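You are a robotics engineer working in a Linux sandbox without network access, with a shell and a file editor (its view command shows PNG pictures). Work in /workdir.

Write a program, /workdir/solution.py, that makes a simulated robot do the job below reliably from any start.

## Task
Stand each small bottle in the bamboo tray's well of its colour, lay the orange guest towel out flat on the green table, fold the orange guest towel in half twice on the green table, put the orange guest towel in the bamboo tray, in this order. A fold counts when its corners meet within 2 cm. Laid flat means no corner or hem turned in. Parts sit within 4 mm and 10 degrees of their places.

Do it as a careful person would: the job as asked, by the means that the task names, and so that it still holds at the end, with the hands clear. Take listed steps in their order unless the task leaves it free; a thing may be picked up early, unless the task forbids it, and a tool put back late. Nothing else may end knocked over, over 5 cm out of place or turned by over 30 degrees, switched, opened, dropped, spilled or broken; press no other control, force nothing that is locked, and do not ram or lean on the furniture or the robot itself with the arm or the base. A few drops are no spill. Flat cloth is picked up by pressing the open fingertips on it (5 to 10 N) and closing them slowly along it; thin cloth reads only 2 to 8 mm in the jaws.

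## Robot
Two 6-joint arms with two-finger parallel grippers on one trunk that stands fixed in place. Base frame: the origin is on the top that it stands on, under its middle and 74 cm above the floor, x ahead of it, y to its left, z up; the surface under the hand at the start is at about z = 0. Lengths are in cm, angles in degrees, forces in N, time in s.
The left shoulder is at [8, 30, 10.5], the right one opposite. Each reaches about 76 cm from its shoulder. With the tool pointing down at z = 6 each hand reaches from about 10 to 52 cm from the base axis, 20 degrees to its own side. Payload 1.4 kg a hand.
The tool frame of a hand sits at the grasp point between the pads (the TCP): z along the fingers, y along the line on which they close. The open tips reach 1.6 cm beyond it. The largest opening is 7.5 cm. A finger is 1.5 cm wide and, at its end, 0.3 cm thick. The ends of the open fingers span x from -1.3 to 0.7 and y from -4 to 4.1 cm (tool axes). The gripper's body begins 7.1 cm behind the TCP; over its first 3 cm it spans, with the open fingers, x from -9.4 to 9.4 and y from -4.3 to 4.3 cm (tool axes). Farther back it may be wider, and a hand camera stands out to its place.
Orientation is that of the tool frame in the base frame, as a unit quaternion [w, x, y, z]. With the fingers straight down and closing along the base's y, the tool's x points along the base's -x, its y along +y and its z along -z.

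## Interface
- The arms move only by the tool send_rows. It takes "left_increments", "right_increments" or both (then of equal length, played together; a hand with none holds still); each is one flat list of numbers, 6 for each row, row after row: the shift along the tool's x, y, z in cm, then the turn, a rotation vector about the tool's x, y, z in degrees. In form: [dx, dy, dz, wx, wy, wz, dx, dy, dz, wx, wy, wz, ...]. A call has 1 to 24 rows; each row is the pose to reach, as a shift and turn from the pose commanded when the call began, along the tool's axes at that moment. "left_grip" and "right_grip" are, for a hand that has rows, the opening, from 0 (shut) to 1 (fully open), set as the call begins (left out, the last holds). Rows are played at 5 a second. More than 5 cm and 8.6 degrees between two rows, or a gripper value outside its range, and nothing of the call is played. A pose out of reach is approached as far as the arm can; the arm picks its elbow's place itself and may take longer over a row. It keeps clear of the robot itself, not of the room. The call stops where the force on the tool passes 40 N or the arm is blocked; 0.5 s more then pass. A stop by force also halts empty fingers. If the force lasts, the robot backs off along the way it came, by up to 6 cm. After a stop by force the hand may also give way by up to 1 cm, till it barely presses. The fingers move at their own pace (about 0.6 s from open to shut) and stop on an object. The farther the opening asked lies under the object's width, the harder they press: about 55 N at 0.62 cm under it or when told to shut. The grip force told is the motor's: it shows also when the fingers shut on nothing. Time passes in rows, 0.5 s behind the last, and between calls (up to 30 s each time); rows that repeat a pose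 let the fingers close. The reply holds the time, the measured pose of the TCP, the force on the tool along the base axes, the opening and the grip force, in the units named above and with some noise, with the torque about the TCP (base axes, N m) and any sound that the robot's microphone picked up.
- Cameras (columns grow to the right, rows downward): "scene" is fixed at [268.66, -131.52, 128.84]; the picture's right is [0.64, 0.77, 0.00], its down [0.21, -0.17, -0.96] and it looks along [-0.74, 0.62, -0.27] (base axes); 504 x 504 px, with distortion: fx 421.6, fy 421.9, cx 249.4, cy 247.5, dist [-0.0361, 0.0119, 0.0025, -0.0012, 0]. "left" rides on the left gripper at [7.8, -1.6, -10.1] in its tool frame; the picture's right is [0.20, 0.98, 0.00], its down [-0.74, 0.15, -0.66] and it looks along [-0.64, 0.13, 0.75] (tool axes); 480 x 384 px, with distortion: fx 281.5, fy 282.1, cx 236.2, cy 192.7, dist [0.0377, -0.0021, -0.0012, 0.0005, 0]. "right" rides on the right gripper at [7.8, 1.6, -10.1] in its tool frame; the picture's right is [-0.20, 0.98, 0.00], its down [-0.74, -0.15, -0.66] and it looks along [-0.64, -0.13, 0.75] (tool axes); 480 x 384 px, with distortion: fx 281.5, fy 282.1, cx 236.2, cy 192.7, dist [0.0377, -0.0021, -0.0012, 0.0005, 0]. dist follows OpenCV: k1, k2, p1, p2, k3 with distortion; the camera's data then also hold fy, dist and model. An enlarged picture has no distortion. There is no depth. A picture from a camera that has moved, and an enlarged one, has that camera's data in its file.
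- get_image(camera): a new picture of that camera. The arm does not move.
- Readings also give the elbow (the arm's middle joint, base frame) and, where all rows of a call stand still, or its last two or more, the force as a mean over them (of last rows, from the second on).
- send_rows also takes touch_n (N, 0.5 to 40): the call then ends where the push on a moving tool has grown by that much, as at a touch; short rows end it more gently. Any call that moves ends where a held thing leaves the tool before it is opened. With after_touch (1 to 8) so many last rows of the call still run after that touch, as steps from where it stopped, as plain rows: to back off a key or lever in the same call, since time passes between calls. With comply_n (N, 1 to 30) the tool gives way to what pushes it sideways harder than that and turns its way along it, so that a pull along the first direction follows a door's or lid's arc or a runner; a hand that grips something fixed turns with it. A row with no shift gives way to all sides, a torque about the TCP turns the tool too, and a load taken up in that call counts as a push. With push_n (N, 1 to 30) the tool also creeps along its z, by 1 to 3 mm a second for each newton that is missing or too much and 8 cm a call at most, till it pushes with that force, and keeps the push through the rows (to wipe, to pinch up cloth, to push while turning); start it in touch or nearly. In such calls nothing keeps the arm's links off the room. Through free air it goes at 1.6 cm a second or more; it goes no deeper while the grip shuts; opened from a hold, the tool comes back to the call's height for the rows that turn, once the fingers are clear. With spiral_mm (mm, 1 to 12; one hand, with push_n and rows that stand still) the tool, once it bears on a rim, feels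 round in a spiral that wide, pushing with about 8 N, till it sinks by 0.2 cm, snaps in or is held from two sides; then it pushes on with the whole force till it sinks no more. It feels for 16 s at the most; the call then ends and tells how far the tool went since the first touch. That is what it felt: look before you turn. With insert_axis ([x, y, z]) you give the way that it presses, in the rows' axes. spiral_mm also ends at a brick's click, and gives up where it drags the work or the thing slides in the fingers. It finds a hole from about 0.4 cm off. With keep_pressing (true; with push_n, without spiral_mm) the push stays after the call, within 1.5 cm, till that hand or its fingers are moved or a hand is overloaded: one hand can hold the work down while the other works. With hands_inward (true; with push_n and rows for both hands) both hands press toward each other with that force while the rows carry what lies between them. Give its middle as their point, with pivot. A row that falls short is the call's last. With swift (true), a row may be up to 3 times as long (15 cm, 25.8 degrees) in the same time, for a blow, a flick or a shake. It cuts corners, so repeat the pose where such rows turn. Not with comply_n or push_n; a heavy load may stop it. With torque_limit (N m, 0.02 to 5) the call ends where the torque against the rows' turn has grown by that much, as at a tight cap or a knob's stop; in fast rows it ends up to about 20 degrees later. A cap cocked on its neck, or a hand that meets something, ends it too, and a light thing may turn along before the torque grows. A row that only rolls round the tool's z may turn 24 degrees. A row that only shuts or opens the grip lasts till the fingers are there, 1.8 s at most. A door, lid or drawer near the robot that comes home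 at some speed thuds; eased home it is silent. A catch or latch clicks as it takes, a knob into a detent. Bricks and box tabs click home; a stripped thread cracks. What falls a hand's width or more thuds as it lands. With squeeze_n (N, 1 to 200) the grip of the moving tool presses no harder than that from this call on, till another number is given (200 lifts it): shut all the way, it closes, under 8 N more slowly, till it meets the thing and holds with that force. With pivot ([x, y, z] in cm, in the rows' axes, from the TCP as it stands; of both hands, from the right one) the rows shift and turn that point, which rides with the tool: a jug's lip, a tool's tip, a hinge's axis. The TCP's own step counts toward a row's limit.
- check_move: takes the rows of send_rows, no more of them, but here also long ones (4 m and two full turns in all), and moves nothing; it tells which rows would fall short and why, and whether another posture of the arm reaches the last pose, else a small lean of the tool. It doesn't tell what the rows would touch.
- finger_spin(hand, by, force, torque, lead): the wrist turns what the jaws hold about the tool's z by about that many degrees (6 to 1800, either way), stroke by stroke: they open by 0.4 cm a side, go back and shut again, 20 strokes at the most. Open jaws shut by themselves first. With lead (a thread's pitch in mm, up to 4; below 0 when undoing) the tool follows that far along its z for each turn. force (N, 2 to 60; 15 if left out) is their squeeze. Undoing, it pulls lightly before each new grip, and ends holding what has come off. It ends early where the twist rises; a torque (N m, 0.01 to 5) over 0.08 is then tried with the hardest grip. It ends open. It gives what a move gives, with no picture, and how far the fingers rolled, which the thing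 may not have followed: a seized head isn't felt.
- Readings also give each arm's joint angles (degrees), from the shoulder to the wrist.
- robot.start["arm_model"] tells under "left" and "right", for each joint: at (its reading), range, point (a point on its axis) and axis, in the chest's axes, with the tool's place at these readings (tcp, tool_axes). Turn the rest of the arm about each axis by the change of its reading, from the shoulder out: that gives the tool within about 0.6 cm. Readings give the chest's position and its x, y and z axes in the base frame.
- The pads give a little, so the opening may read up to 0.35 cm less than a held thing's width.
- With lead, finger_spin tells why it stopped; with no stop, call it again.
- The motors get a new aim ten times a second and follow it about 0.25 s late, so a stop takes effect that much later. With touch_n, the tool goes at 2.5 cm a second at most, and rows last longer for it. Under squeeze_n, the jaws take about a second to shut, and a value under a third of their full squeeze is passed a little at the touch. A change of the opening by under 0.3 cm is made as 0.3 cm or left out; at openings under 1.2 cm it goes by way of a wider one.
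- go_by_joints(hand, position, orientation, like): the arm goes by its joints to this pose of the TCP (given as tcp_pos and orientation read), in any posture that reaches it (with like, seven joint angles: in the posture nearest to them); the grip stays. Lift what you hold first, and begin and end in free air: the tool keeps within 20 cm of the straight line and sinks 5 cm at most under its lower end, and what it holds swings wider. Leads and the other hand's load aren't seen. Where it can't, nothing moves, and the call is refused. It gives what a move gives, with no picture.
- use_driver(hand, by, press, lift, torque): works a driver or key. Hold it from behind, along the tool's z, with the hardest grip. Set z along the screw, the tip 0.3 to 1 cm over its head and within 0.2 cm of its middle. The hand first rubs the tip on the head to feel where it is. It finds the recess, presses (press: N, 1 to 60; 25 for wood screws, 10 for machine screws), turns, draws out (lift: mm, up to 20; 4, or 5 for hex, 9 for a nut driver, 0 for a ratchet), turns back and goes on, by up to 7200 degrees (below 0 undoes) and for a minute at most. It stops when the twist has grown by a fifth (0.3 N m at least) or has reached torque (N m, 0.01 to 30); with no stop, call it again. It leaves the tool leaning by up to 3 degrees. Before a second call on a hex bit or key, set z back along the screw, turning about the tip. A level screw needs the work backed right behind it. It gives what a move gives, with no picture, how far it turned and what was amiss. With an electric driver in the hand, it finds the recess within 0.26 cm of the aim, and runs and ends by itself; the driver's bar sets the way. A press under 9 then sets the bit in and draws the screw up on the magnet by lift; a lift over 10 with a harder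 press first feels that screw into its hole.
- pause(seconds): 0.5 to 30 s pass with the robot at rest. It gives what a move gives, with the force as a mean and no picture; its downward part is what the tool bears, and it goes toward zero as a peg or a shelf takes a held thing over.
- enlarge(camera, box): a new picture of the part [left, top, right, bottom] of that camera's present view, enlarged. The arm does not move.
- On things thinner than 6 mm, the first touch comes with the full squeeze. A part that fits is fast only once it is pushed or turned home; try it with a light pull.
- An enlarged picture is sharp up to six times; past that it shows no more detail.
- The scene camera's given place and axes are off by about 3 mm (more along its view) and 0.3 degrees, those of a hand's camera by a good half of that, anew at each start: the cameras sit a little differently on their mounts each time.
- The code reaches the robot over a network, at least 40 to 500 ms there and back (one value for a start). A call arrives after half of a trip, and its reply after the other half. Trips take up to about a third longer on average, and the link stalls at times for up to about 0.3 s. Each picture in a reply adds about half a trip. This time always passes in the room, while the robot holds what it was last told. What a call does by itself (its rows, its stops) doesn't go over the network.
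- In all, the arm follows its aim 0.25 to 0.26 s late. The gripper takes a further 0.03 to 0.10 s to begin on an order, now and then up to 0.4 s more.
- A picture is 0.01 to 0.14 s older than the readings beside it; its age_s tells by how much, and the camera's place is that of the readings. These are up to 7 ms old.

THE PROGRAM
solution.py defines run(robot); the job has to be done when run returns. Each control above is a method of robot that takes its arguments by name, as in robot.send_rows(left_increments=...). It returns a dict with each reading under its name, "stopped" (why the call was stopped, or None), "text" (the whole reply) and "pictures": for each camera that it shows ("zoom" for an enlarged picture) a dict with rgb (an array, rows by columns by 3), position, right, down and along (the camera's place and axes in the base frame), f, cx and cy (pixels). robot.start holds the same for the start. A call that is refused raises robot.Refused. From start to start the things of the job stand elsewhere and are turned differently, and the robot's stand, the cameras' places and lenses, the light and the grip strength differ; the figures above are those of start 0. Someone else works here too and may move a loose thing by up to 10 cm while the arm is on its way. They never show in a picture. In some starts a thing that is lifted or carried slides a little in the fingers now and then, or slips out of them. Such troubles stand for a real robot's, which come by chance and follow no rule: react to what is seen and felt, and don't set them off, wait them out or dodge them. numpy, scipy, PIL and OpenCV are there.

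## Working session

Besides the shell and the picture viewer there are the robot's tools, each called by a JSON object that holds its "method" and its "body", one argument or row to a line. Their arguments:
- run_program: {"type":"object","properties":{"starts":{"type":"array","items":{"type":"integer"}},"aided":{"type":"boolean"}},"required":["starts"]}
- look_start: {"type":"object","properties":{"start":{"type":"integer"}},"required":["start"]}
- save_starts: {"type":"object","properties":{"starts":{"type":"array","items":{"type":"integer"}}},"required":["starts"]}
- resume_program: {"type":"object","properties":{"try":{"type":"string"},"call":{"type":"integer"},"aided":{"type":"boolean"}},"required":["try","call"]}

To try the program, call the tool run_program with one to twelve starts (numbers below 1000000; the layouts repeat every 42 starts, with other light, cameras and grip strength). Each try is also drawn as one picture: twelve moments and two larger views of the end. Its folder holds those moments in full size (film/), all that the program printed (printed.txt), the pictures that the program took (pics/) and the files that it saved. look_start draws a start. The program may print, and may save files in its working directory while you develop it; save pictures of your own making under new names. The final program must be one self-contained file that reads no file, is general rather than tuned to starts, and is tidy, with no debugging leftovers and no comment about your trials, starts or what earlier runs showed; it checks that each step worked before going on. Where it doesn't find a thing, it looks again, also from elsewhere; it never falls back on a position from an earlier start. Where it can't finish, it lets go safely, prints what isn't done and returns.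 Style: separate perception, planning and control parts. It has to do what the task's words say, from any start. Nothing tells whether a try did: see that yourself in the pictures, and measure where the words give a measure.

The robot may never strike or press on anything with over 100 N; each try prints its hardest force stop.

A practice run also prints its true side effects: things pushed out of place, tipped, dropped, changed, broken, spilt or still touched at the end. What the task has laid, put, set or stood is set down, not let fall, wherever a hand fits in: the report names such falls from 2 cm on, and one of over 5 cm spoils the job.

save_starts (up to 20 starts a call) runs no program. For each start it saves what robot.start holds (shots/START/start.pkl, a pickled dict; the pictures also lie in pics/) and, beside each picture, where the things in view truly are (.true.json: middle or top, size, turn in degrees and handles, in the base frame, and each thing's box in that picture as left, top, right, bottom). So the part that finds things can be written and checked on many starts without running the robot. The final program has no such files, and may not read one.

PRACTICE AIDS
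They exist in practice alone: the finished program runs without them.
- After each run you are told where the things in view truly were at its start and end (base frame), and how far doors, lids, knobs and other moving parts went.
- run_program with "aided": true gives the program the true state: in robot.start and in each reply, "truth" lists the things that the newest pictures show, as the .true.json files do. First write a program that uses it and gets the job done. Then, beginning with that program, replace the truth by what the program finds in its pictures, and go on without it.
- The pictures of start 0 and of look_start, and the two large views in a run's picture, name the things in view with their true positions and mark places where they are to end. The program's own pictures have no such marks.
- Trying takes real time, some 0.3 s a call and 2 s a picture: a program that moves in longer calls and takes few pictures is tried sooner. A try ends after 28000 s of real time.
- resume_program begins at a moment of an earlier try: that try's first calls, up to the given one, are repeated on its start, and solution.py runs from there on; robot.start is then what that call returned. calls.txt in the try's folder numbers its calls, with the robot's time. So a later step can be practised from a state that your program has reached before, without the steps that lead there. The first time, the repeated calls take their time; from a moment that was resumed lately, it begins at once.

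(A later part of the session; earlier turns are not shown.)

```bash
cd /workdir; cat src/10_geometry.py src/40_control.py src/45_skills.py
```

```text
"""Stands the bottles in their wells, spreads the towel, folds it twice and puts it in the tray.

Lengths are in cm, angles in degrees, forces in N. The parts are: geometry, perception,
planning, control and the job itself.
"""
import itertools
from dataclasses import dataclass
from typing import Callable

import cv2
import numpy as np
from scipy import ndimage
from scipy.linalg import block_diag
from scipy.optimize import least_squares
from scipy.sparse import csr_matrix
from scipy.sparse.csgraph import dijkstra
from scipy.spatial.transform import Rotation

HANDS = ("left", "right")
SIDE = {"left": 1, "right": -1}
OTHER = {"left": "right", "right": "left"}
UP = np.array([0.0, 0.0, 1.0])

BOTTLE_RADIUS, BOTTLE_HEIGHT, CAP_RADIUS = 1.4, 7.8, 1.1
LABEL_FOOT, LABEL_TOP = 2.6, 4.45
GREY_TRAY_FLOOR = 0.4
TRAY_LENGTH, TRAY_WIDTH, TRAY_TOP, TRAY_FLOOR = 33.6, 21.0, 2.6, 0.6
WELL_RADIUS, RING_RADIUS, WELL_PITCH, WELL_ROW_OFFSET = 1.52, 2.0, 4.1, 14.0
BED_OFFSET = 2.7
TOWEL_WIDTH, TOWEL_LENGTH, TOWEL_THICKNESS = 27.6, 43.5, 0.6


class Setback(Exception):
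    """A step did not work out; the caller may look again and retry."""


# ======================================================================================
# Geometry: rotations, the arms' kinematics and clearances
# ======================================================================================

FINGERS_DOWN = np.diag([-1.0, 1.0, -1.0])
JOINT_LOW = np.array([-148.0, -88.0, 35.0, -88.0, -88.0, -118.0])
JOINT_HIGH = np.array([148.0, 118.0, 175.0, 88.0, 88.0, 118.0])
HOME = np.array([0.0, 24.9, 72.7, 82.3, 0.0, 0.0])
JOINT_SOFTNESS = np.array([0.0, 0.07, 0.06, 0.2, 0.3, 0.0])
ERROR_SPREAD = np.array([0.7, 0.6, 0.6, 3, 2, 4] + [0.12] * 3 + [0.2] * 3 + [0.2] * 3 + [0.4])
SHOULDER_OFFSET, UPPER_ARM, WRIST_DROP = 2.0, 26.4, 7.4
FOREARM = np.array([24.5, 0.0, 6.0])
WRIST_TO_TCP = np.array([-4.4, 0.0, -16.62])
TIP_REACH, FULL_OPENING = 1.6, 7.5


def turn(axis, degrees):
    """Rotation matrices about the x, y or z axis (0, 1, 2) for any array of angles."""
    angle = np.radians(degrees)
    i, j = (axis + 1) % 3, (axis + 2) % 3
    matrix = np.zeros(np.shape(angle) + (3, 3))
    matrix[..., axis, axis] = 1
    matrix[..., i, i] = matrix[..., j, j] = np.cos(angle)
    matrix[..., j, i] = np.sin(angle)
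    matrix[..., i, j] = -np.sin(angle)
    return matrix


def to_rotvec(matrix):
    return Rotation.from_matrix(matrix).as_rotvec(degrees=True)


def from_rotvec(degrees):
    return Rotation.from_rotvec(np.reshape(degrees, (-1, 3)), degrees=True).as_matrix().reshape(np.shape(degrees) + (3,))


def norm(vectors):
    return np.linalg.norm(vectors, axis=-1)


def unit(vectors):
    return vectors / np.maximum(norm(vectors), 1e-9)[..., None]


def heading(vector):
    return np.degrees(np.arctan2(vector[..., 1], vector[..., 0]))


def direction(degrees):
    return np.stack([np.cos(np.radians(degrees)), np.sin(np.radians(degrees))], -1)


def across(vector):
    """The plane vector turned a quarter turn to the left."""
    return np.stack([-vector[..., 1], vector[..., 0]], -1)


def wrap(degrees):
    return (degrees + 180) % 360 - 180


def at_height(points, z):
    points = np.asarray(points, float)[..., :2]
    return np.concatenate([points, np.broadcast_to(z, points.shape[:-1])[..., None]], -1)


def resampled(path, count):
    marks = np.linspace(0, len(path) - 1, count)
    return np.column_stack([np.interp(marks, np.arange(len(path)), values) for values in np.transpose(path)])


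def evenly_spaced(line, count):
    lengths = np.concatenate([[0], np.cumsum(norm(np.diff(line, axis=0)) + 1e-9)])
    return np.column_stack([np.interp(np.linspace(0, lengths[-1], count), lengths, values) for values in line.T])


def tool_axes(yaw, lean=0.0):
    """Tool orientation with level jaws; the camera looks, and the fingers lean, toward yaw."""
    return turn(2, yaw) @ turn(1, -np.asarray(lean, float)) @ FINGERS_DOWN


def tool_reading(readings, hand):
    w, x, y, z = readings[hand + "_orientation"]
    return np.array(readings[hand + "_tcp_pos"], float), Rotation.from_quat([x, y, z, w]).as_matrix()


def picture_axes(picture):
    left, _, right = np.linalg.svd(np.column_stack([picture["right"], picture["down"], picture["along"]]))
    return left @ right


@dataclass
class Site:
    """A place on the table with a heading."""
    centre: np.ndarray
    yaw: float

    def point(self, ahead, left, z=0.0):
        along = direction(self.yaw)
        return at_height(self.centre + np.multiply.outer(ahead, along) + np.multiply.outer(left, across(along)), z)

    def local(self, points):
        along = direction(self.yaw)
        return (points[..., :2] - self.centre) @ np.column_stack([along, across(along)])


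@dataclass
class Block:
    """An upright obstacle on the table, given by its height and the level distance from it."""
    height: float
    side_distance: Callable

    def distance(self, points):
        beside, above = self.side_distance(points), points[..., 2] - self.height
        return np.hypot(np.maximum(beside, 0), np.maximum(above, 0)) + np.minimum(np.maximum(beside, above), 0)

    def without(self, other, margin):
        """This block, less what lies within a margin of another."""
        return Block(self.height, lambda points: np.maximum(self.side_distance(points), margin - other.side_distance(points)))


@dataclass
class Bottle:
    """The middle of a bottle's foot and its axis: in the base frame, or in that of the hand that holds it."""
    foot: np.ndarray
    axis: np.ndarray

    def point(self, height):
        return self.foot + np.multiply.outer(height, self.axis)

    @property
    def cap(self):
        return self.point(BOTTLE_HEIGHT)

    @property
    def stands(self):
        return self.axis[2] > 0.95

    def block(self):
        spine = self.point(np.linspace(0, BOTTLE_HEIGHT, 1 if self.stands else 7))[:, :2]
        height = self.cap[2] if self.stands else max(self.foot[2], self.cap[2]) + BOTTLE_RADIUS
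        return Block(height, lambda points: norm(points[..., None, :2] - spine).min(axis=-1) - BOTTLE_RADIUS)


def bottle_under(cap):
    return Bottle(cap - BOTTLE_HEIGHT * UP, UP)


MAST = np.array([[0, 0, 1, 7.0]] + [[-0.16 * z, 0, z, 4.0] for z in range(6, 60, 5)] + [[-9, 0, 63, 7.0]])


def sphere_gap(first, second):
    """Least gap between two sets of spheres (x, y, z, radius), for each leading index."""
    first, second = first[..., :, None, :], second[..., None, :, :]
    return (norm(first[..., :3] - second[..., :3]) - first[..., 3] - second[..., 3]).min(axis=(-2, -1))


class Arm:
    """One arm's kinematics. Joints: swing, shoulder, elbow, wrist pitch, wrist lean, roll.

    The true angles differ from the motors' readings by offsets and by a sag under gravity, which
    the readings make up for in the home posture only, and the camera sits a little off its
    stated place. The calibration estimates these errors.
    """

    def __init__(self, hand, start):
        self.hand = hand
        self.side = SIDE[hand]
        self.base = np.array([6.0, 30.0 * self.side, 10.5])
        self.set_errors(np.zeros(len(ERROR_SPREAD)))
        place, axes = tool_reading(start, hand)
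        picture = start["pictures"][hand]
        self.camera_place = (picture["position"] - place) @ axes
        self.camera_axes = axes.T @ picture_axes(picture)

    def set_errors(self, errors):
        """Takes the errors in units of ERROR_SPREAD."""
        self.errors = errors
        self.offsets, shift, self.mount_shift, self.mount_turn, sag = np.split(errors * ERROR_SPREAD, [6, 9, 12, 15])
        self.softness = JOINT_SOFTNESS * (1 + sag)
        self.shift = shift + self.read_pose(HOME)[0] - self.read_pose(HOME + self.deflection(HOME))[0]

    def deflection(self, joints):
        """True angles less readings."""
        upper, fore, hand = np.moveaxis(np.radians(np.cumsum(joints[..., 1:4], -1) - [0, 90, 180]), -1, 0)
        wrist = -1.5 * np.sin(hand)
        elbow = wrist + 5.3 * np.cos(fore) + 1.5 * np.sin(fore)
        lean = -0.7 * np.sin(np.radians(joints[..., 4])) * np.cos(hand)
        torques = np.stack([0 * hand, elbow + 8.8 * np.sin(upper), elbow, wrist, lean, 0 * hand], -1)
        return self.offsets + self.softness * torques

    def true_links(self, joints):
        return [(place + self.shift, axes) for place, axes in self.links(joints + self.deflection(joints))]

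    def links(self, angles):
        """Places and orientations along the arm, from the shoulder to the TCP."""
        angles = np.asarray(angles, float)
        swing = turn(2, angles[..., 0])
        upper = swing @ turn(1, angles[..., 1])
        fore = upper @ turn(1, angles[..., 2] - 90)
        wrist = fore @ turn(1, angles[..., 3] - 90)
        hand = wrist @ turn(0, angles[..., 4]) @ turn(2, angles[..., 5])
        shoulder = self.base + SHOULDER_OFFSET * swing[..., 0]
        elbow = shoulder + UPPER_ARM * upper[..., 2]
        pitch = elbow + fore @ FOREARM
        centre = pitch - WRIST_DROP * wrist[..., 2]
        return [(shoulder, upper), (elbow, fore), (centre, wrist), (centre + hand @ WRIST_TO_TCP, hand @ FINGERS_DOWN)]

    def read_pose(self, joints):
        """The TCP's pose as the robot reckons it."""
        return self.links(joints)[-1]

    def pose(self, joints):
        """The TCP's true pose at these joint readings."""
        return self.true_links(joints)[-1]

    def camera(self, joints):
        place, axes = self.pose(joints)
        return (place + axes @ (self.camera_place + self.mount_shift),
                axes @ from_rotvec(self.mount_turn) @ self.camera_axes)

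    def picture_joints(self, picture):
        axes = picture_axes(picture) @ self.camera_axes.T
        return self.read_joints(picture["position"] - axes @ self.camera_place, axes)

    def read_joints(self, place, axes):
        """Inverse of read_pose; out of reach, the elbow comes out beyond its range."""
        hand = axes @ FINGERS_DOWN
        centre = place - hand @ WRIST_TO_TCP - self.base
        swing = heading(centre)
        local = turn(2, -swing) @ hand
        pitch = np.arctan2(local[..., 0, 2], local[..., 2, 2])
        lean = -np.arcsin(np.clip(local[..., 1, 2], -1, 1))
        roll = np.arctan2(local[..., 1, 0], local[..., 1, 1])
        out = norm(centre[..., :2]) - SHOULDER_OFFSET + WRIST_DROP * np.sin(pitch)
        up = centre[..., 2] + WRIST_DROP * np.cos(pitch)
        fore = norm(FOREARM)
        cosine = (out ** 2 + up ** 2 - UPPER_ARM ** 2 - fore ** 2) / (2 * UPPER_ARM * fore)
        bend = np.arccos(np.clip(cosine, -1, 1))
        shoulder = np.arctan2(out, up) - np.arctan2(fore * np.sin(bend), UPPER_ARM + fore * np.cos(bend))
        elbow = bend + np.arctan2(FOREARM[2], FOREARM[0]) - np.maximum(cosine - 1, 0)
        rest = np.stack([shoulder, elbow, pitch + np.pi - shoulder - elbow, lean, roll], -1)
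        return np.concatenate([swing[..., None], np.degrees(rest)], -1)

    def solve(self, place, axes):
        """Joint readings at which the TCP truly has this pose."""
        angles = self.read_joints(place - self.shift, axes)
        return angles - self.deflection(angles - self.offsets)

    def reach(self, place, axes):
        """Like solve, but the fingers lean away from the shoulder as far as the joints need."""
        place = np.asarray(place, float)
        outward = turn(2, heading(place - self.base))
        leans = turn(1, -np.arange(0.0, 120.0)).reshape((-1,) + (1,) * (place.ndim - 1) + (3, 3))
        joints = self.solve(place, outward @ leans @ np.swapaxes(outward, -1, -2) @ axes)
        least = np.minimum(self.joint_margin(joints), 2).argmax(axis=0)
        return np.take_along_axis(joints, least[None, ..., None], 0)[0]

    @staticmethod
    def joint_margin(joints):
        return np.minimum(joints - JOINT_LOW, JOINT_HIGH - joints).min(axis=-1)

    def spheres(self, joints, opening=FULL_OPENING, load=()):
        """Spheres covering the arm's links, its wrist and its hand with a load (tool frame)."""
        shoulder, elbow, wrist, tool = self.true_links(joints)
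        jaw = opening / 2
        fingers = [[x, sign * (jaw + y), z, radius] for sign in (-1, 1) for x, y, z, radius in (
            (-0.2, 0.1, 1.0, 0.6), (-0.6, 0.4, -0.8, 1.0), (-1.4, 0.7, -3.2, 1.8),
            (-4.6, 0.3, -4.6, 1.6), (-8.0, 0.0, -5.4, 1.5))]
        body = [[-4.4, 0, -9.0, 4.8], [-4.4, 0, -13.0, 3.3], [3.0, -self.side, -11.0, 1.0], [*self.camera_place, 2.2]]

        def carried(frame, local):
            local = np.array(local, float)
            centres = frame[0][..., None, :] + local[:, :3] @ np.swapaxes(frame[1], -1, -2)
            return at_radius(centres, local[:, 3])

        post = carried(shoulder, [[0, 0, z, radius] for z, radius in ((0, 4.3), (5, 3.5), (10, 3.5), (15, 3.5), (20, 4.5), (26, 6.0))])
        foot = np.array([[0, 0, 4.0, 5.4], [0, 6.5, 0, 5.6], [0, -6.5, 0, 5.6]]) + [*self.base[:2], 0, 0]
        foot = np.broadcast_to(foot, post.shape[:-2] + foot.shape)
        fore = carried(elbow, [[x, 0, 6, 3.5] for x in (0, 6, 12, 18)] + [[*FOREARM, 4.0]])
        motors = carried(wrist, [[0, 0, 1.5, 3.8], [6.5, 0, 0, 3.9]])
        return np.concatenate([foot, post, fore], -2), motors, carried(tool, fingers + body + list(load))

    def all_spheres(self, joints, opening=FULL_OPENING):
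        return np.concatenate(self.spheres(joints, opening), -2)

    def clearance(self, joints, blocks=(), neighbour=None, opening=FULL_OPENING, load=(), floor=0.0):
        """Least gap to the arm itself, the mast, the other arm's spheres, blocks and a floor."""
        links, motors, hand = self.spheres(joints, opening, load)
        front = np.concatenate([motors, hand], -2)
        moving = np.concatenate([links[..., 5:, :], front], -2)
        gaps = [sphere_gap(hand, links), sphere_gap(motors, links[..., :9, :]), sphere_gap(moving, MAST),
                (front[..., 2] - front[..., 3]).min(-1) - floor,
                ((self.links(joints)[2][0] - self.base)[..., :2] * direction(joints[..., 0])).sum(-1) - 4]
        if neighbour is not None:
            gaps.append(sphere_gap(moving, neighbour) - 1.0)
        gaps += [(block.distance(front) - front[..., 3]).min(-1) for block in blocks]
        return np.min(gaps, axis=0)


def at_radius(centres, radii):
    return np.concatenate([centres, np.broadcast_to(radii, centres.shape[:-1])[..., None]], -1)



# ======================================================================================
# Control: paths played as rows, touching, gripping
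# ======================================================================================

ROW_TURN, ROWS_PER_CALL = 7.2, 24
FAST, SLOW = 4.0, 1.5


class Motion:
    """Drives the arms in true poses, through their calibrated models."""

    def __init__(self, robot):
        self.robot = robot
        self.readings = robot.start
        self.arms = {hand: Arm(hand, robot.start) for hand in HANDS}

    def joints(self, hand):
        return self.arms[hand].read_joints(*tool_reading(self.readings, hand))

    def pose(self, hand):
        return self.arms[hand].pose(self.joints(hand))

    def width(self, hand):
        return self.readings[hand + "_width"]

    def force(self, hand):
        return np.array(self.readings.get(hand + "_mean force") or self.readings[hand + "_wrist_force"])

    def play(self, rows, grips=None, **options):
        """Plays up to 24 rows of joints a hand, from where the hands are; False if it was stopped."""
        for hand, joints in rows.items():
            origin, frame = tool_reading(self.readings, hand)
            places, axes = self.arms[hand].read_pose(joints)
            steps = np.hstack([(places - origin) @ frame, to_rotvec(frame.T @ axes)])
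            options[hand + "_increments"] = steps.ravel().tolist()
        for hand, opening in (grips or {}).items():
            options[hand + "_grip"] = float(np.clip(opening / FULL_OPENING, 0, 1))
        try:
            self.readings = self.robot.send_rows(**options)
        except self.robot.Refused as refusal:
            raise Setback(f"a move was refused: {refusal}") from None
        return not self.readings["stopped"]

    def follow(self, paths, pace=FAST, grips=None, **options):
        """Follows finely sampled joint paths together, at `pace` cm a row at most."""
        paths = {hand: resampled(path, 6 * len(path)) for hand, path in paths.items()}
        efforts = []
        for hand, path in paths.items():
            places, axes = self.arms[hand].read_pose(path)
            turns = norm(to_rotvec(np.swapaxes(axes[:-1], -1, -2) @ axes[1:]))
            efforts.append(np.maximum(norm(np.diff(places, axis=0)) / pace, turns / ROW_TURN))
        progress = np.concatenate([[0], np.cumsum(np.max(efforts, axis=0) + 1e-9)])
        ends = self.call_ends(paths, progress)
        for first, last in zip(ends, ends[1:]):
            count = int(np.ceil(last - first)) + 2
            speeds = np.minimum(np.minimum(np.arange(1, count + 1), np.arange(count, 0, -1)), 3)
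            marks = first + np.cumsum([0, *speeds]) / speeds.sum() * (last - first)
            rows = {}
            for hand, path in paths.items():
                joints = np.column_stack([np.interp(marks, progress, joint) for joint in path.T])
                rows[hand] = (joints + np.linspace(1, 0, count + 1)[:, None] ** 2 * (self.joints(hand) - joints[0]))[1:]
            if not self.play(rows, grips, **options):
                return False
            if any(norm(self.pose(hand)[0] - self.arms[hand].pose(joints[-1])[0]) > 3.5 for hand, joints in rows.items()):
                return False
        return True

    def call_ends(self, paths, progress):
        """Where to split paths into calls. The robot keeps each arm clear of where the other stood as the call began."""
        breaks = [0]
        if len(paths) == 2:
            first, second = (self.arms[hand].all_spheres(path, self.width(hand)) for hand, path in paths.items())
            for now in range(len(progress)):
                then = breaks[-1]
                gap = min(sphere_gap(first[now], second[then]), sphere_gap(first[then], second[now]))
                if gap < min(1.5, sphere_gap(first[now], second[now]) - 0.7) and progress[then] + 0.5 < progress[now] < progress[-1]:
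                    breaks.append(now)
        marks = progress[breaks + [-1]]
        return [0, *(end for a, b in zip(marks, marks[1:]) for end in np.linspace(a, b, 2 + int((b - a) / (ROWS_PER_CALL - 2)))[1:])]

    def line(self, hand, waypoints):
        """The joint path straight through (place, axes) waypoints; axes of None are kept."""
        place, axes = self.pose(hand)
        share = np.linspace(0, 1, 25)[1:, None]
        places, frames = [place[None]], [axes[None]]
        for goal, goal_axes in waypoints:
            goal_axes = axes if goal_axes is None else goal_axes
            places.append(place + share * (goal - place))
            frames.append(axes @ from_rotvec(share * to_rotvec(axes.T @ goal_axes)))
            place, axes = goal, goal_axes
        return self.arms[hand].reach(np.concatenate(places), np.concatenate(frames))

    def glide(self, waypoints, pace=FAST, grips=None, **options):
        return self.follow({hand: self.line(hand, way) for hand, way in waypoints.items()}, pace, grips, **options)

    def shift(self, shifts, pace=SLOW, grips=None, **options):
        return self.glide({hand: [(self.pose(hand)[0] + by, None)] for hand, by in shifts.items()},
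                          pace, grips, **options)

    def hold_still(self, hands, rows=3, grips=None, **options):
        return self.play({hand: np.tile(self.joints(hand), (rows, 1)) for hand in hands}, grips, **options)

    def set_jaws(self, grips, rows=3, **options):
        return self.hold_still(grips, rows, grips, **options)

    def settle(self, hand, place, axes, within=0.07):
        """Creeps up on a pose until the readings agree with it or something resists; gives the miss."""
        for _ in range(4):
            if norm(self.pose(hand)[0] - place) < within or norm(self.force(hand)) > 7:
                break
            self.glide({hand: [(place, axes)]}, SLOW)
        return norm(self.pose(hand)[0] - place)


class Skills(Motion):
    """Moves that need a plan: travelling, looking, reaching down."""

    def __init__(self, robot):
        super().__init__(robot)
        self.cameras = {hand: Camera(self.arms[hand], robot.start["pictures"][hand]) for hand in HANDS}
        self.random = np.random.default_rng(0)

    def body(self, hand):
        return self.arms[hand].all_spheres(self.joints(hand), self.width(hand))

    def clearance(self, hand, floor=TRAVEL_FLOOR, **more):
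        neighbour = self.body(OTHER[hand])
        return lambda joints: self.arms[hand].clearance(joints, neighbour=neighbour, floor=floor, **more)

    def rise(self, hand, height=HOVER):
        place = self.pose(hand)[0]
        if place[2] < height - 1:
            self.glide({hand: [(at_height(place, height), None)]})

    def travel(self, hand, goal, opening=None):
        """Takes an empty hand over everything on the table to a posture."""
        self.rise(hand)
        path = plan_travel(self.joints(hand), goal, self.clearance(hand), self.random)
        moved = self.follow({hand: path}, grips=None if opening is None else {hand: opening})
        if not moved or joint_distance(self.joints(hand), goal) > 15:
            raise Setback(f"the {hand} arm was stopped on its way")

    def park(self, hand):
        """Draws an arm back to its own side."""
        try:
            self.travel(hand, parked(hand), FULL_OPENING)
        except Setback:
            self.unfold(hand)
            self.travel(hand, parked(hand), FULL_OPENING)

    def unfold(self, hand):
        """Frees an arm that has come too close to the robot: up, and away from its shoulder."""
        arm, joints = self.arms[hand], self.joints(hand)
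        tries = joints + self.random.normal(size=(300, 6)) * 12
        tries = tries[(arm.joint_margin(tries) > 2) & (arm.pose(tries)[0][:, 2] > self.pose(hand)[0][2])]
        gaps = self.clearance(hand, 0.0)(np.linspace(joints, tries, 5)[1:]).sum(axis=0)
        if len(tries):
            self.follow({hand: np.linspace(joints, tries[gaps.argmax()], 12)}, SLOW)

    def snap(self, hand):
        return View(self.cameras[hand], self.robot.get_image(camera=hand)["pictures"][hand])

    def view_from(self, hand, joints):
        self.travel(hand, joints, FULL_OPENING)
        self.hold_still([hand], 1)
        return self.snap(hand)

    def viewpoints(self, hand, targets, distances, steepness):
        """Postures to look from, with what each shows of the targets and how finely."""
        arm = self.arms[hand]
        joints = view_candidates(arm, targets, distances, steepness, self.clearance(hand), self.random)
        shown = visibility(self.cameras[hand], joints, targets, hiding=self.body(OTHER[hand]))
        return joints, shown, sharpness(arm, joints, targets)
```

```bash
cd /workdir; cat src/22_map.py src/24_outline.py src/30_planning.py exp/tw.py exp/common.py
```

```text
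MAP_STEP, MAP_ORIGIN = 0.5, np.array([-6.0, -84.0])
MAP_CELLS = at_height(MAP_ORIGIN + np.moveaxis(np.indices((150, 345)), 0, -1) * MAP_STEP, 0)


def round_kernel(radius):
    return cv2.getStructuringElement(cv2.MORPH_ELLIPSE, (2 * radius + 1, 2 * radius + 1))


def closed(mask, radius):
    return cv2.morphologyEx(mask.astype(np.uint8), cv2.MORPH_CLOSE, round_kernel(radius)) > 0


def opened(mask, radius):
    return cv2.morphologyEx(mask.astype(np.uint8), cv2.MORPH_OPEN, round_kernel(radius)) > 0


def largest_part(mask):
    labels, count = ndimage.label(mask)
    return labels == 1 + np.bincount(labels.ravel())[1:].argmax() if count else mask


def distance_from(mask, step=MAP_STEP):
    """A function that gives the level distance of points from the marked cells; negative inside."""
    field = np.full(mask.shape, 99.0)
    if mask.any():
        field = (ndimage.distance_transform_edt(~mask) - ndimage.distance_transform_edt(mask) + mask - 0.5) * step

    def lookup(points):
        cells = (np.asarray(points)[..., :2] - MAP_ORIGIN) / step
        return ndimage.map_coordinates(field, cells.reshape(-1, 2).T, order=1, mode="nearest").reshape(cells.shape[:-1])

    return lookup


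class TableMap:
    """The table from above: what is bare, what the towel covers and where other things stand."""

    def __init__(self, views):
        bare, seen = np.zeros((2,) + MAP_CELLS.shape[:2], bool)
        towel, bamboo = np.zeros((2,) + bare.shape)
        for view in views:
            rays = view.pose[0] - MAP_CELLS
            steep = rays[..., 2] / norm(rays) > 0.45
            bare |= steep & (view.sample(view.mask("table"), MAP_CELLS) > 0.9)
            seen |= steep & (view.sample(view.lit, MAP_CELLS) > 0.9)
            towel += steep * view.sample(view.mask("towel"), MAP_CELLS)
            bamboo += steep * view.sample(view.mask("bamboo"), MAP_CELLS)
        self.towel = largest_part(opened((towel > 0.5 + bamboo) & ~bare, 2))
        free = closed(opened(closed(bare | self.towel, 2), 4), 2)
        top = np.zeros(free.shape, np.uint8)
        cv2.fillConvexPoly(top, cv2.convexHull(cv2.findNonZero(free.astype(np.uint8))), 1)
        self.room = distance_from(~free)
        self.inside = distance_from(top == 0)
        self.clutter = Block(TRAY_TOP, distance_from(opened((top > 0) & ~free, 2)))
        self.heap = Block(7.0, distance_from(self.towel))
        self.unseen = MAP_CELLS[(top > 0) & ~free & ~seen]


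class Tray:
    """The bamboo tray, placed by its row of wells; `along` points from the wells to the bed."""

    def __init__(self, wells, views):
        self.wells = dict(wells)
        places = np.array(list(wells.values()))[:, :2]
        middle = places.mean(axis=0)
        sides = np.outer([1, -1], across(np.linalg.svd(places - middle)[2][0]))
        probes = at_height(middle + sides[:, None] * np.arange(5, 25)[:, None], TRAY_FLOOR)
        self.along = sides[sum(view.sample(view.mask("bamboo"), probes).sum(axis=1) for view in views).argmax()]
        self.centre = middle + WELL_ROW_OFFSET * self.along
        self.bed = self.centre + BED_OFFSET * self.along
        self.block = Block(TRAY_TOP, self.side_distance)

    def local(self, points):
        return (points[..., :2] - self.centre) @ np.column_stack([self.along, across(self.along)])

    def side_distance(self, points):
        beyond = np.abs(self.local(points)) - [TRAY_LENGTH / 2, TRAY_WIDTH / 2]
        return norm(np.maximum(beyond, 0)) + np.minimum(beyond.max(axis=-1), 0)


def looks_bare(view, spot):
    points = plane_grid(spot, 2.5, 0.5, 0)
    return view.sample(view.mask("towel") + view.mask("bamboo") / 5, points).mean() < 0.08


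def fit_plane_move(pairs):
    """The turn and shift on which most (before, after) pairs of points agree, as a function, or None."""
    def fitted(before, after):
        before, after = before @ [1, 1j], after @ [1, 1j]
        twist = np.exp(1j * np.angle(np.sum((after - after.mean()) * np.conj(before - before.mean()))))

        def move(points):
            moved = (points[..., :2] @ [1, 1j] - before.mean()) * twist + after.mean()
            return np.stack([moved.real, moved.imag], -1)

        return move

    votes = [norm(fitted(*np.stack(two, 1))(pairs[:, 0]) - pairs[:, 1]) < 0.5
             for two in itertools.combinations(pairs, 2) if norm(two[0][0] - two[1][0]) > 6]
    agreed = pairs[max(votes, key=np.sum, default=np.zeros(len(pairs), bool))]
    return fitted(agreed[:, 0], agreed[:, 1]) if len(agreed) > 3 else None


FINE_STEP = 0.2
FINE_CELLS = MAP_ORIGIN + np.moveaxis(np.indices((375, 841)), 0, -1) * FINE_STEP


@dataclass
class Corner:
    """A corner of the outline: its edges' directions, how far they run straight, and how unlike the cloth's own it is."""
    tip: np.ndarray
    edges: np.ndarray
    runs: np.ndarray
    doubt: float


@dataclass
class Sheet(Site):
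    """A rectangle of cloth: its size along and across its heading, and its corners by (end, side), each 1 or -1."""
    size: np.ndarray
    corners: dict
    raggedness: float

    def measures(self, length, width, tolerance):
        """Is it a neat rectangle of this size?"""
        tips = np.array([corner.tip for corner in self.corners.values()]).reshape(2, 2, 2)
        errors = np.concatenate([norm(tips[0] - tips[1]) - length, norm(tips[:, 0] - tips[:, 1]) - width])
        return np.abs(errors).max() < tolerance and self.raggedness < tolerance


def ideal_sheet(centre, yaw, size):
    frame, axes = Site(centre, yaw), direction(yaw + np.array([0, 90]))
    corners = {key: Corner(frame.point(*np.multiply(key, size) / 2)[:2], -np.array(key)[:, None] * axes, np.array(size), 0.0)
               for key in itertools.product((1, -1), repeat=2)}
    return Sheet(centre, yaw, np.array(size), corners, 0.0)


def fit_line(points):
    """A point on the line, its direction from the first point to the last, and the points' scatter."""
    middle = points.mean(axis=0)
    _, spreads, axes = np.linalg.svd(points - middle, full_matrices=False)
    return middle, axes[0] * np.sign(axes[0] @ (points[-1] - points[0])), spreads[1] / np.sqrt(len(points))


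def straight_run(points):
    """How far a line of points stays near its chord."""
    offsets = points - points[0]
    for end in range(len(points) - 1, 0, -2):
        if np.abs(offsets[:end] @ across(unit(offsets[end]))).max() < 0.5 + end * FINE_STEP / 40:
            return norm(offsets[end])
    return 0.0


class Outline:
    """The towel's shape from above: what some view shows as cloth and none as the table or the tray."""

    def __init__(self, views, table, layers=1):
        self.views, self.layers = views, layers
        levels = [at_height(FINE_CELLS, TOWEL_THICKNESS * (layer - 0.5)) for layer in {1, min(layers, 2)}]
        cloth = np.max([view.sample(view.mask("towel"), levels[0]) for view in views], axis=0) > 0.5
        ground = np.max([view.sample(view.mask("ground") + view.mask("bamboo"), cells) for view in views for cells in levels], axis=0) > 0.5
        self.mask = ndimage.binary_fill_holes(largest_part(opened(cloth & ~ground & (table.inside(FINE_CELLS) > -2), 1)))
        self.area = self.mask.sum() * FINE_STEP ** 2
        if self.area < 40:
            raise Setback("the towel is not to be seen")
        self.outside = distance_from(self.mask, FINE_STEP)
        self.from_ground = distance_from(ground, FINE_STEP)
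        border = max(cv2.findContours(self.mask.astype(np.uint8), cv2.RETR_EXTERNAL, cv2.CHAIN_APPROX_NONE)[0], key=len)
        border = ndimage.gaussian_filter1d(MAP_ORIGIN + border[:, 0, ::-1] * FINE_STEP, 1.0, axis=0, mode="wrap")
        self.border = evenly_spaced(border, int(norm(np.diff(border, axis=0)).sum() / FINE_STEP))
        self.hidden = self.border[self.from_ground(self.border) > 1.0]
        self.corners = sorted(self.find_corners(), key=lambda corner: corner.doubt)

    def find_corners(self, span=15):
        before, after = np.roll(self.border, span, axis=0), np.roll(self.border, -span, axis=0)
        pointedness = (unit(before - self.border) * unit(after - self.border)).sum(axis=1)
        peaks = pointedness == ndimage.maximum_filter1d(pointedness, span + 2, mode="wrap")
        for index in np.flatnonzero(peaks & (pointedness > -0.72) & (self.outside((before + after) / 2) < 0)):
            sides = [self.border[(index + sign * np.arange(260)) % len(self.border)] for sign in (-1, 1)]
            middles, edges, scatters = map(np.array, zip(*(fit_line(side[4:22]) for side in sides)))
            apex = middles[0] + edges[0] * np.linalg.lstsq(edges.T, middles[1] - middles[0], rcond=None)[0][0]
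            bluntness = norm(apex - self.border[index])
            unseen = np.mean([self.from_ground(side[:22]) > 0.7 for side in sides])
            doubt = abs(np.degrees(np.arcsin(edges[0] @ edges[1]))) / 12 + max(bluntness - 0.3, 0) / 0.3 + scatters.sum() / 0.15 + 4 * unseen
            yield Corner(apex if bluntness < 0.7 else self.border[index], edges, np.array([straight_run(side) for side in sides]), doubt)

    def sheet(self, yaw):
        """The rectangle that fits the outline, headed within 45 degrees of a yaw."""
        centre, _, tilt = cv2.minAreaRect(self.border.astype(np.float32))
        frame = Site(np.array(centre), yaw + wrap(4 * (tilt - yaw)) / 4)
        corners = {}
        for key in itertools.product((1, -1), repeat=2):
            furthest = self.border[(frame.local(self.border) @ key).argmax()]
            edges = -np.array(key)[:, None] * direction(frame.yaw + np.array([0, 90]))
            corners[key] = min(self.corners + [Corner(furthest, edges, np.zeros(2), 9.0)],
                               key=lambda corner: 5 * norm(corner.tip - furthest) + corner.doubt)
        tips = np.array([corner.tip for corner in corners.values()])
        along, sideways = np.transpose(list(corners)) @ tips / 2
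        polygon = tips[[0, 1, 3, 2]].astype(np.float32)
        raggedness = max(abs(cv2.pointPolygonTest(polygon, point, True)) for point in self.border[::3].tolist())
        return Sheet(tips.mean(axis=0), heading(along - across(sideways)), norm(np.array([along, sideways])), corners, raggedness)

    def shift_to(self, later, point, guess, reach):
        """How far the border round a point has moved in a later outline."""
        points = self.border[norm(self.border - point[:2]) < 4.0][::2]
        shifts = plane_grid(guess, reach, FINE_STEP / 2, 0).reshape(-1, 3)[:, :2]
        moved = shifts[:, None] + points
        misfits = np.minimum(np.abs(later.outside(moved)) + np.maximum(later.from_ground(moved) - 0.8, 0), 1).mean(axis=1)
        best = (misfits + 0.15 * norm(shifts - guess) / reach).argmin()
        if not misfits[best] < 0.55:
            raise Setback("the towel is not where it was")
        return shifts[best]

# ======================================================================================
# Planning: where to look from and how to get there
# ======================================================================================

TRAVEL_FLOOR, TRAVEL_GAP, HOVER = 9.0, 2.0, 13.0
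PARKED = np.array([0.0, -5.0, 95.0, 80.0, 0.0, 0.0])
LOADED_SHOULDER = -25.0
JOINT_COST = np.array([1.5, 1.5, 1.2, 1.0, 1.0, 0.7])


def nearest_hand(place):
    return "left" if place[1] > 0 else "right"


def parked(hand):
    return PARKED + [25 * SIDE[hand], 0, 0, 0, 0, 0]


def joint_distance(first, second):
    return norm((first - second) * JOINT_COST)


def plan_travel(start, goal, clearance, random):
    """A joint path that keeps clear; near its ends the gap may be as small as it is there."""
    ends = np.array([start, goal])
    end_gaps = clearance(ends)

    def is_clear(joints):
        needed = np.minimum((end_gaps - 0.3 + 0.03 * joint_distance(joints[:, None], ends)).min(axis=1), TRAVEL_GAP)
        return clearance(joints) >= needed

    share = random.uniform(size=(400, 2, 1))
    nodes = start + share[:, 0] * (goal - start)
    nodes[:, 1:4] += share[:, 1] * (PARKED - nodes)[:, 1:4]
    nodes = np.clip(nodes + random.normal(size=(400, 6)) * np.linspace(2, 40, 400)[:, None], JOINT_LOW + 3, JOINT_HIGH - 3)
    nodes = np.vstack([ends, nodes[is_clear(nodes)][::2]])
    costs = joint_distance(nodes[:, None], nodes) + 5
    for _ in range(1500):
        previous = dijkstra(costs, indices=1, return_predecessors=True)[1]
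        if previous[0] < 0:
            break
        route = [0]
        while route[-1] != 1:
            route.append(previous[route[-1]])
        legs = [np.linspace(nodes[a], nodes[b], 3 + int(costs[a, b] / 4)) for a, b in zip(route, route[1:])]
        blocked = [(a, b) for a, b, leg in zip(route, route[1:], legs) if not is_clear(leg).all()]
        if not blocked:
            return np.vstack(legs)
        for a, b in blocked:
            costs[a, b] = costs[b, a] = np.inf
    raise Setback("no clear way for the arm")


def view_candidates(arm, targets, distances, steepness, clearance, random, count=30000):
    """Postures that aim the camera at the targets from above, at least `steepness` degrees steep."""
    targets = np.atleast_2d(targets)
    low, high = random.uniform(size=(2, count, 1)) ** 2 * 0.5
    aims = targets.mean(axis=0) + (low + high) * (targets[random.integers(len(targets), size=count)] - targets.mean(axis=0))
    slants = np.degrees(np.arccos(random.uniform(np.sin(np.radians(steepness)), 1, count)))
    sight = turn(2, random.uniform(0, 360, count)) @ turn(1, 180 - slants) @ turn(2, random.uniform(0, 360, count))
    places = aims - sight[..., 2] * random.uniform(*distances, (count, 1))
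    cameras = sight @ turn(1, random.uniform(-25, 25, count)) @ turn(0, random.uniform(-26, 12, count))
    axes = cameras @ arm.camera_axes.T
    joints = arm.solve(places - axes @ arm.camera_place, axes)
    joints = joints[(arm.joint_margin(joints) > 5) & (joints[:, 1] > LOADED_SHOULDER)][:2500]
    return joints[clearance(joints) > TRAVEL_GAP][:900]


def visibility(camera, joints, targets, opening=FULL_OPENING, hiding=None):
    """For each posture and target: is it inside the picture, with no finger or sphere before it?"""
    arm = camera.arm
    places, axes = arm.camera(joints)
    pixels = camera.project((places[:, None], axes), targets)
    shown = ((pixels > 14) & (pixels < [PICTURE_SIZE[0] - 14, 285])).all(axis=-1)
    spheres = arm.spheres(joints, opening)[2][:, :10]
    if hiding is not None:
        spheres = np.concatenate([spheres, np.broadcast_to(hiding, (len(joints),) + hiding.shape)], axis=1)
    rays, centres = targets - places[:, None], spheres[..., :3] - places[:, None]
    along = unit(rays) @ np.swapaxes(centres, 1, 2)
    hidden = (norm(centres)[:, None] ** 2 - along ** 2 < (spheres[:, None, :, 3] + 0.25) ** 2) & (along > 0)
    return shown & ~(hidden & (along < norm(rays)[..., None])).any(axis=-1)


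def sharpness(arm, joints, targets):
    """For each posture and target, how finely the table shows there; 1 is straight down from 30 cm."""
    rays = arm.camera(joints)[0][:, None] - targets
    return 30 * rays[..., 2] / norm(rays) ** 2


def diverse(joints, count, start):
    """Postures that differ from each other as much as possible, in a short order."""
    chosen = [int(joint_distance(joints, start).argmin())]
    while len(chosen) < min(count, len(joints)):
        chosen.append(int(norm((joints[:, None] - joints[chosen]) / joints.std(axis=0)).min(axis=1).argmax()))
    tour = [chosen.pop(0)]
    while chosen:
        tour.append(chosen.pop(int(joint_distance(joints[chosen], joints[tour[-1]]).argmin())))
    return joints[tour]

import glob
A=np.array
CAL={17:'021_start17',26:'021_start26',32:'021_start32',14:'023_start14',1:'023_start1',39:'023_start39',3:'020_start3',8:'020_start8'}
def boot(robot,n=None):
    """Skills, Scene, Dev with a calibration saved earlier for the same start (n: for resumed programs)"""
    if n is None:
        for n,run in CAL.items():
            st=pickle.load(open(f'/workdir/shots/{n}/start.pkl','rb'))
            if norm(A(st['pictures']['scene']['position'])-robot.start['pictures']['scene']['position'])<0.01: break
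        else: raise Exception('no calibration')
    k,sc=restore(robot,CAL[n]);d=Dev(robot,k);d.n=n
    return k,sc,d
def over(k,h,c,dist=(38,55),spread=(22,15)):
    T=at_height(A(c)[:2]+np.mgrid[-1:2,-1:2].reshape(2,-1).T*spread,0)
    J,shown,f=k.viewpoints(h,T,dist,55)
    return k.view_from(h,J[(shown.sum(1)+f.min(1)*2-joint_distance(J,k.joints(h))/300).argmax()])
def grab(k,d,T,opening=3.5,push=7,look=False):
    """T: hand -> (xy, yaw)"""
    P={}
    for h,(p,yaw) in T.items():
        arm=k.arms[h];q=arm.reach(at_height(p,3.0),tool_axes(yaw));R=arm.pose(q)[1]
        if k.pose(h)[0][2]>9 and norm(k.pose(h)[0][:2]-p[:2])>8: k.travel(h,arm.reach(at_height(p,HOVER),R),opening)
        P[h]=(p,R)
    d.pinch(P,opening,push,look,above=5)
def draw(o,name,marks=(),site=None):
    c=o.border.mean(0);g=plane_grid(c,32,.125,.3)[::-1,::-1]
    best=max(o.views,key=lambda v:v.sample(v.mask('towel'),at_height(FINE_CELLS[o.mask][::50],.3)).sum())
    im=np.ascontiguousarray((np.clip(best.sample(best.image,g),0,1)*255).astype(np.uint8))
    px=lambda p:np.round(np.stack([(c[1]+32-A(p)[...,1])*8,(c[0]+32-A(p)[...,0])*8],-1)).astype(np.int32)
    for p in px(o.border[::3]):
        if 0<=p.min() and p.max()<513: im[p[1],p[0]]=(0,0,255)
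    for q in o.corners[:8]:
        cv2.circle(im,tuple(px(q.tip).tolist()),4,(255,255,255),1);cv2.putText(im,f'{q.doubt:.1f} {q.runs[0]:.0f}/{q.runs[1]:.0f}',tuple((px(q.tip)+[5,-4]).tolist()),0,.4,(255,255,255),1)
    for i,p in enumerate(marks): cv2.putText(im,str(i),tuple((px(p)+[-4,4]).tolist()),0,.45,(0,0,0),2)
    if site: cv2.polylines(im,[px(site.point(A([22,22,-22,-22]),A([14.5,-14.5,-14.5,14.5])))],True,(0,255,255),1)
    os.makedirs('pics',exist_ok=True);cv2.imwrite(f'pics/o_{name}.png',im[...,::-1])
def corners(robot):
    for o in robot.truth or []:
        if 'towel' in o['name']: return A(o['own_corners']),o
    return np.zeros((4,3)),dict(lies_open=0,top_z=0)
def show(robot,W,tag):
    C,o=corners(robot);draw(W.outline,f'{robot.n:03d}_{tag}',C,W.site)
    print(tag,'n',robot.n,'C',C.tolist(),'open',o['lies_open'],'top',o['top_z'],'area',round(W.outline.area),flush=True);return C
SITES={17:(A([36.,0]),0),14:(A([36,-5.]),0),3:(A([36.,0]),0),8:(A([36.,-1]),0),1:(A([36.,-2]),3),26:(A([35.,-4]),0),32:(A([39.,-18]),-3),39:(A([35.,15]),0)}
def wboot(robot,n=None):
    k,sc,d=boot(robot,n);W=TowelWork(k,sc);sc.bottles.update({c+'2':Bottle(at_height(w,TRAY_FLOOR),UP) for c,w in sc.tray.wells.items()});W.site=Site(*SITES[d.n]);return k,sc,d,W
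def nearest(o,p): return min(o.corners,key=lambda c:norm(c.tip-A(p)[:2]))
def both(d): [d.pic(h) for h in HANDS]

def sheet_line(W,yaw=None):
    S=W.outline.sheet(W.site.yaw if yaw is None else yaw);print('  sheet',S.centre,round(S.yaw,1),S.size,[(c.tip.round(1).tolist(),round(float(c.doubt),1)) for c in S.corners.values()],'rag',round(S.raggedness,1),flush=True);return S
def trace_work(W,d,zoom=True,pics=False,cy=None):
    """prints after takes, carries and releases"""
    k=W.skills
    def wrapm(name,after):
        f=getattr(W,name)
        def g(*a,**kw):
            r=None
            try: r=f(*a,**kw);return r
            finally: after(r)
        setattr(W,name,g)
    def st(tag): print(' ',tag,d.r.n,*(f"{h[0]} {W.tips(h).round(1)} w{k.width(h)}" for h in W.held),flush=True)
    def tw(tag):
        if zoom: d.towel('   '+tag,c=(34,W.site.centre[1] if cy is None else cy,6),half=24)
    def shut(r):
        st('shut')
        if pics:[d.pic(h) for h in W.held]
    wrapm('shut',shut);wrapm('shift_seen',lambda r:print('  shift',r));wrapm('tension',lambda r:print('  T',round(W.span(),1),np.round(r,1),end=''))
    if zoom: wrapm('carry',lambda r:(st('carry'),tw('')))
    wrapm('let_go',lambda r:tw('open'))

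def hook(W,name,after,before=None):
    f=getattr(W,name)
    def g(*a,**kw):
        if before: before(*a,**kw)
        r=f(*a,**kw);after(r);return r
    setattr(W,name,g)
def trace_spread(robot,W,d,verbose=False):
    k=W.skills;st={'C':np.zeros((4,3)),'stage':0}
    def looked(o):
        C,t=corners(robot);st['C']=C;st['open']=t['lies_open'];draw(W.outline,f'{robot.n:03d}',C,W.site)
    def reviewed(stage):
        C=st['C'];o=W.outline;S=o.sheet(W.site.yaw);was=st['stage'];st['stage']=stage
        print(f" n{robot.n} t{k.readings['clock']:.0f} S{was}>{stage} {st['open']} sz {S.size.round(1)} rag {S.raggedness:.1f}",end='')
        if was:
            L=S.local(C);i=np.argsort(C[:,2]+10*(L[:,1]>0)*(was==1));D=norm(C[:,None,:2]-C[:,:2])
            print(f' yaw {S.yaw:.0f} C',np.c_[L[i]-(L[i[0]] if was>1 else 0),C[i,2]].round(1).tolist(),'d',np.sort(D,1)[:,1].max().round(1) if was==1 else D.max().round(1),end='')
            d.zoom(c=(*S.centre,2),half=17)
        print(flush=True)
    def chosen(G):
        print(' ',*(f"c{norm(st['C'][:,:2]-p.point).argmin()}+{norm(st['C'][:,:2]-p.point).min():.0f}" for h,(p,q) in G.items()),end=' ')
    def stretched(span):
        print(f'span {span:.1f}',end='')
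        if verbose: d.zoom(c=(42,W.site.centre[1],22),half=32)
    def folded(fold,grips):
        print(f'  fold side {W.side} pull {fold.pull:.1f} near',min(HANDS,key=lambda h:fold.pinches[h].point[0])[0],end=' ')
    def shifted(s):
        if st['stage']: print(s.round(1),end='')
    hook(W,'look',looked);hook(W,'review',reviewed);hook(W,'choose_corners',chosen);hook(W,'stretch',stretched);hook(W,'fold',lambda r:0,folded);hook(W,'shift_seen',shifted)
    hook(W,'prepare',lambda r:print('site',W.site.centre,W.site.yaw));hook(W,'shut',lambda r:print('w',*(k.width(h) for h in W.held),end=' '))

# ---------------- dev helpers
import time,pickle,os,sys
np.set_printoptions(precision=2,suppress=True,linewidth=170)
class Dev:
    def __init__(s,robot,m=None):
        s.r=robot;s.t0=time.time();s.truth=robot.start.get('truth')
        if 'left' not in robot.start.get('pictures',{}) or 'right' not in robot.start.get('pictures',{}):
            P={}
            for h in HANDS: r=robot.get_image(camera=h);P[h]=r['pictures'][h]
            robot.start=dict(robot.pause(seconds=0.5));robot.start['pictures']=P
        s.m=m or Motion(robot)
    def say(s,tag,*hands):
        l=s.m.readings
        for h in hands or HANDS:
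            p,R=s.m.pose(h);print(f"{tag} {h[0]} t={l['clock']:.0f} p={p} z={R[:,2]} F={s.m.force(h)} w={l[h+'_width']} g={l[h+'_grip_force']} {l['stopped'] or ''}",flush=True)
    def zoom(s,c=(33,0,8),half=36):
        k=s.sc=getattr(s,'sc',None) or s.r.start['pictures'].get('scene') or s.r.get_image(camera='scene')['pictures']['scene']
        X=np.array([k['right'],k['down'],k['along']])@(np.array(c)-k['position']);u=X[:2]/X[2]*k['f']+[k['cx'],k['cy']];r=half/X[2]*k['f']
        r=s.r.enlarge(camera='scene',box=[int(v) for v in np.clip([u[0]-r,u[1]-r,u[0]+r,u[1]+r],0,503)])
        if r.get('truth'): s.truth=r['truth']
    def pic(s,h):
        r=s.r.get_image(camera=h)
        if r.get('truth'): s.truth=r['truth']
        return r['pictures'][h]
    def towel(s,tag='',**kw):
        s.zoom(**kw)
        for o in s.truth or []:
            if 'towel' in o['name']:
                C=np.array(o['own_corners']);print(tag,'TOWEL',o['own_corners'],'top',o['top_z'],'open',o['lies_open'],'edges',norm(C-np.roll(C,-1,0)),flush=True);return C
    def goq(s,goals):
        s.m.follow({h:np.linspace(s.m.joints(h),q,40) for h,q in goals.items()})
    def pinch(s,T,opening=3.5,push=7,look=False,above=4):
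        """T: hand -> (xy, axes)"""
        m=s.m
        m.glide({h:[(at_height(p,2+above),R)] for h,(p,R) in T.items()},grips={h:opening for h in T})
        m.shift({h:-UP*(above-1.5) for h in T});s.say('near',*T)
        m.hold_still(T,10,push_n=push);s.say('push',*T)
        if look:[s.pic(h) for h in T]
        m.set_jaws({h:0 for h in T},6,push_n=push);s.say('shut',*T)
REST=np.array([0,-5,95,85,0,0.])
class Tap:
    def __init__(s,r): s.r=r;s.log=[];s.start=r.start;s.Refused=r.Refused;s.n=0;s.truth=None;s.trace=[]
    def __getattr__(s,n):
        f=getattr(s.r,n)
        def g(**k):
            r=f(**k);s.n+=1
            if r.get('truth'): s.truth=r['truth']
            if n=='get_image' and k['camera']!='scene': s.log.append((k['camera'],{'pictures':r['pictures'],'truth':r.get('truth'),'n':s.n}))
            if 'clock' in r: s.trace.append((s.n,n,k,{a:b for a,b in r.items() if a not in('pictures','truth','text')}))
            if r.get('stopped') and 'sank and' not in r['stopped']: print('STOPPED',s.n,r['stopped'][:90])
            return r
        return g
    def save(s): pickle.dump((dict(s.start),s.log),open('log.pkl','wb'));pickle.dump(s.trace,open('trace.pkl','wb'))

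def save_state(k,sc,name='state.pkl'):
    pickle.dump(dict(errors={h:k.arms[h].errors for h in HANDS},wells=sc.tray.wells,along=sc.tray.along,bottles={c:(b.foot,b.axis) for c,b in sc.bottles.items()}),open(name,'wb'))
def restore(robot,run):
    """Skills and Scene of an earlier run, for a resumed program"""
    start,log=pickle.load(open(f'/workdir/runs/{run}/log.pkl','rb'));st=pickle.load(open(f'/workdir/runs/{run}/state.pkl','rb'))
    now=robot.pause(seconds=0.5);robot.start=start;k=Skills(robot);k.readings=now
    for h in HANDS:k.arms[h].set_errors(st['errors'][h])
    sc=Scene(k);scan=[View(k.cameras[h],r['pictures'][h]) for h,r in log[:10]]
    sc.table=TableMap(scan);sc.tray=Tray(st['wells'],scan);sc.tray.__init__(st['wells'],scan);sc.bottles={c:Bottle(*b) for c,b in st['bottles'].items()}
    save_state(k,sc);return k,sc
def guarded(f):
    def run(robot):
        import traceback
        robot=Tap(robot)
        try: f(robot)
        except Exception as e: print('FAILED',robot.n,repr(e),[f'{t.name}:{t.lineno}' for t in traceback.extract_tb(e.__traceback__)][1:])
        finally: robot.save()
    return run
```

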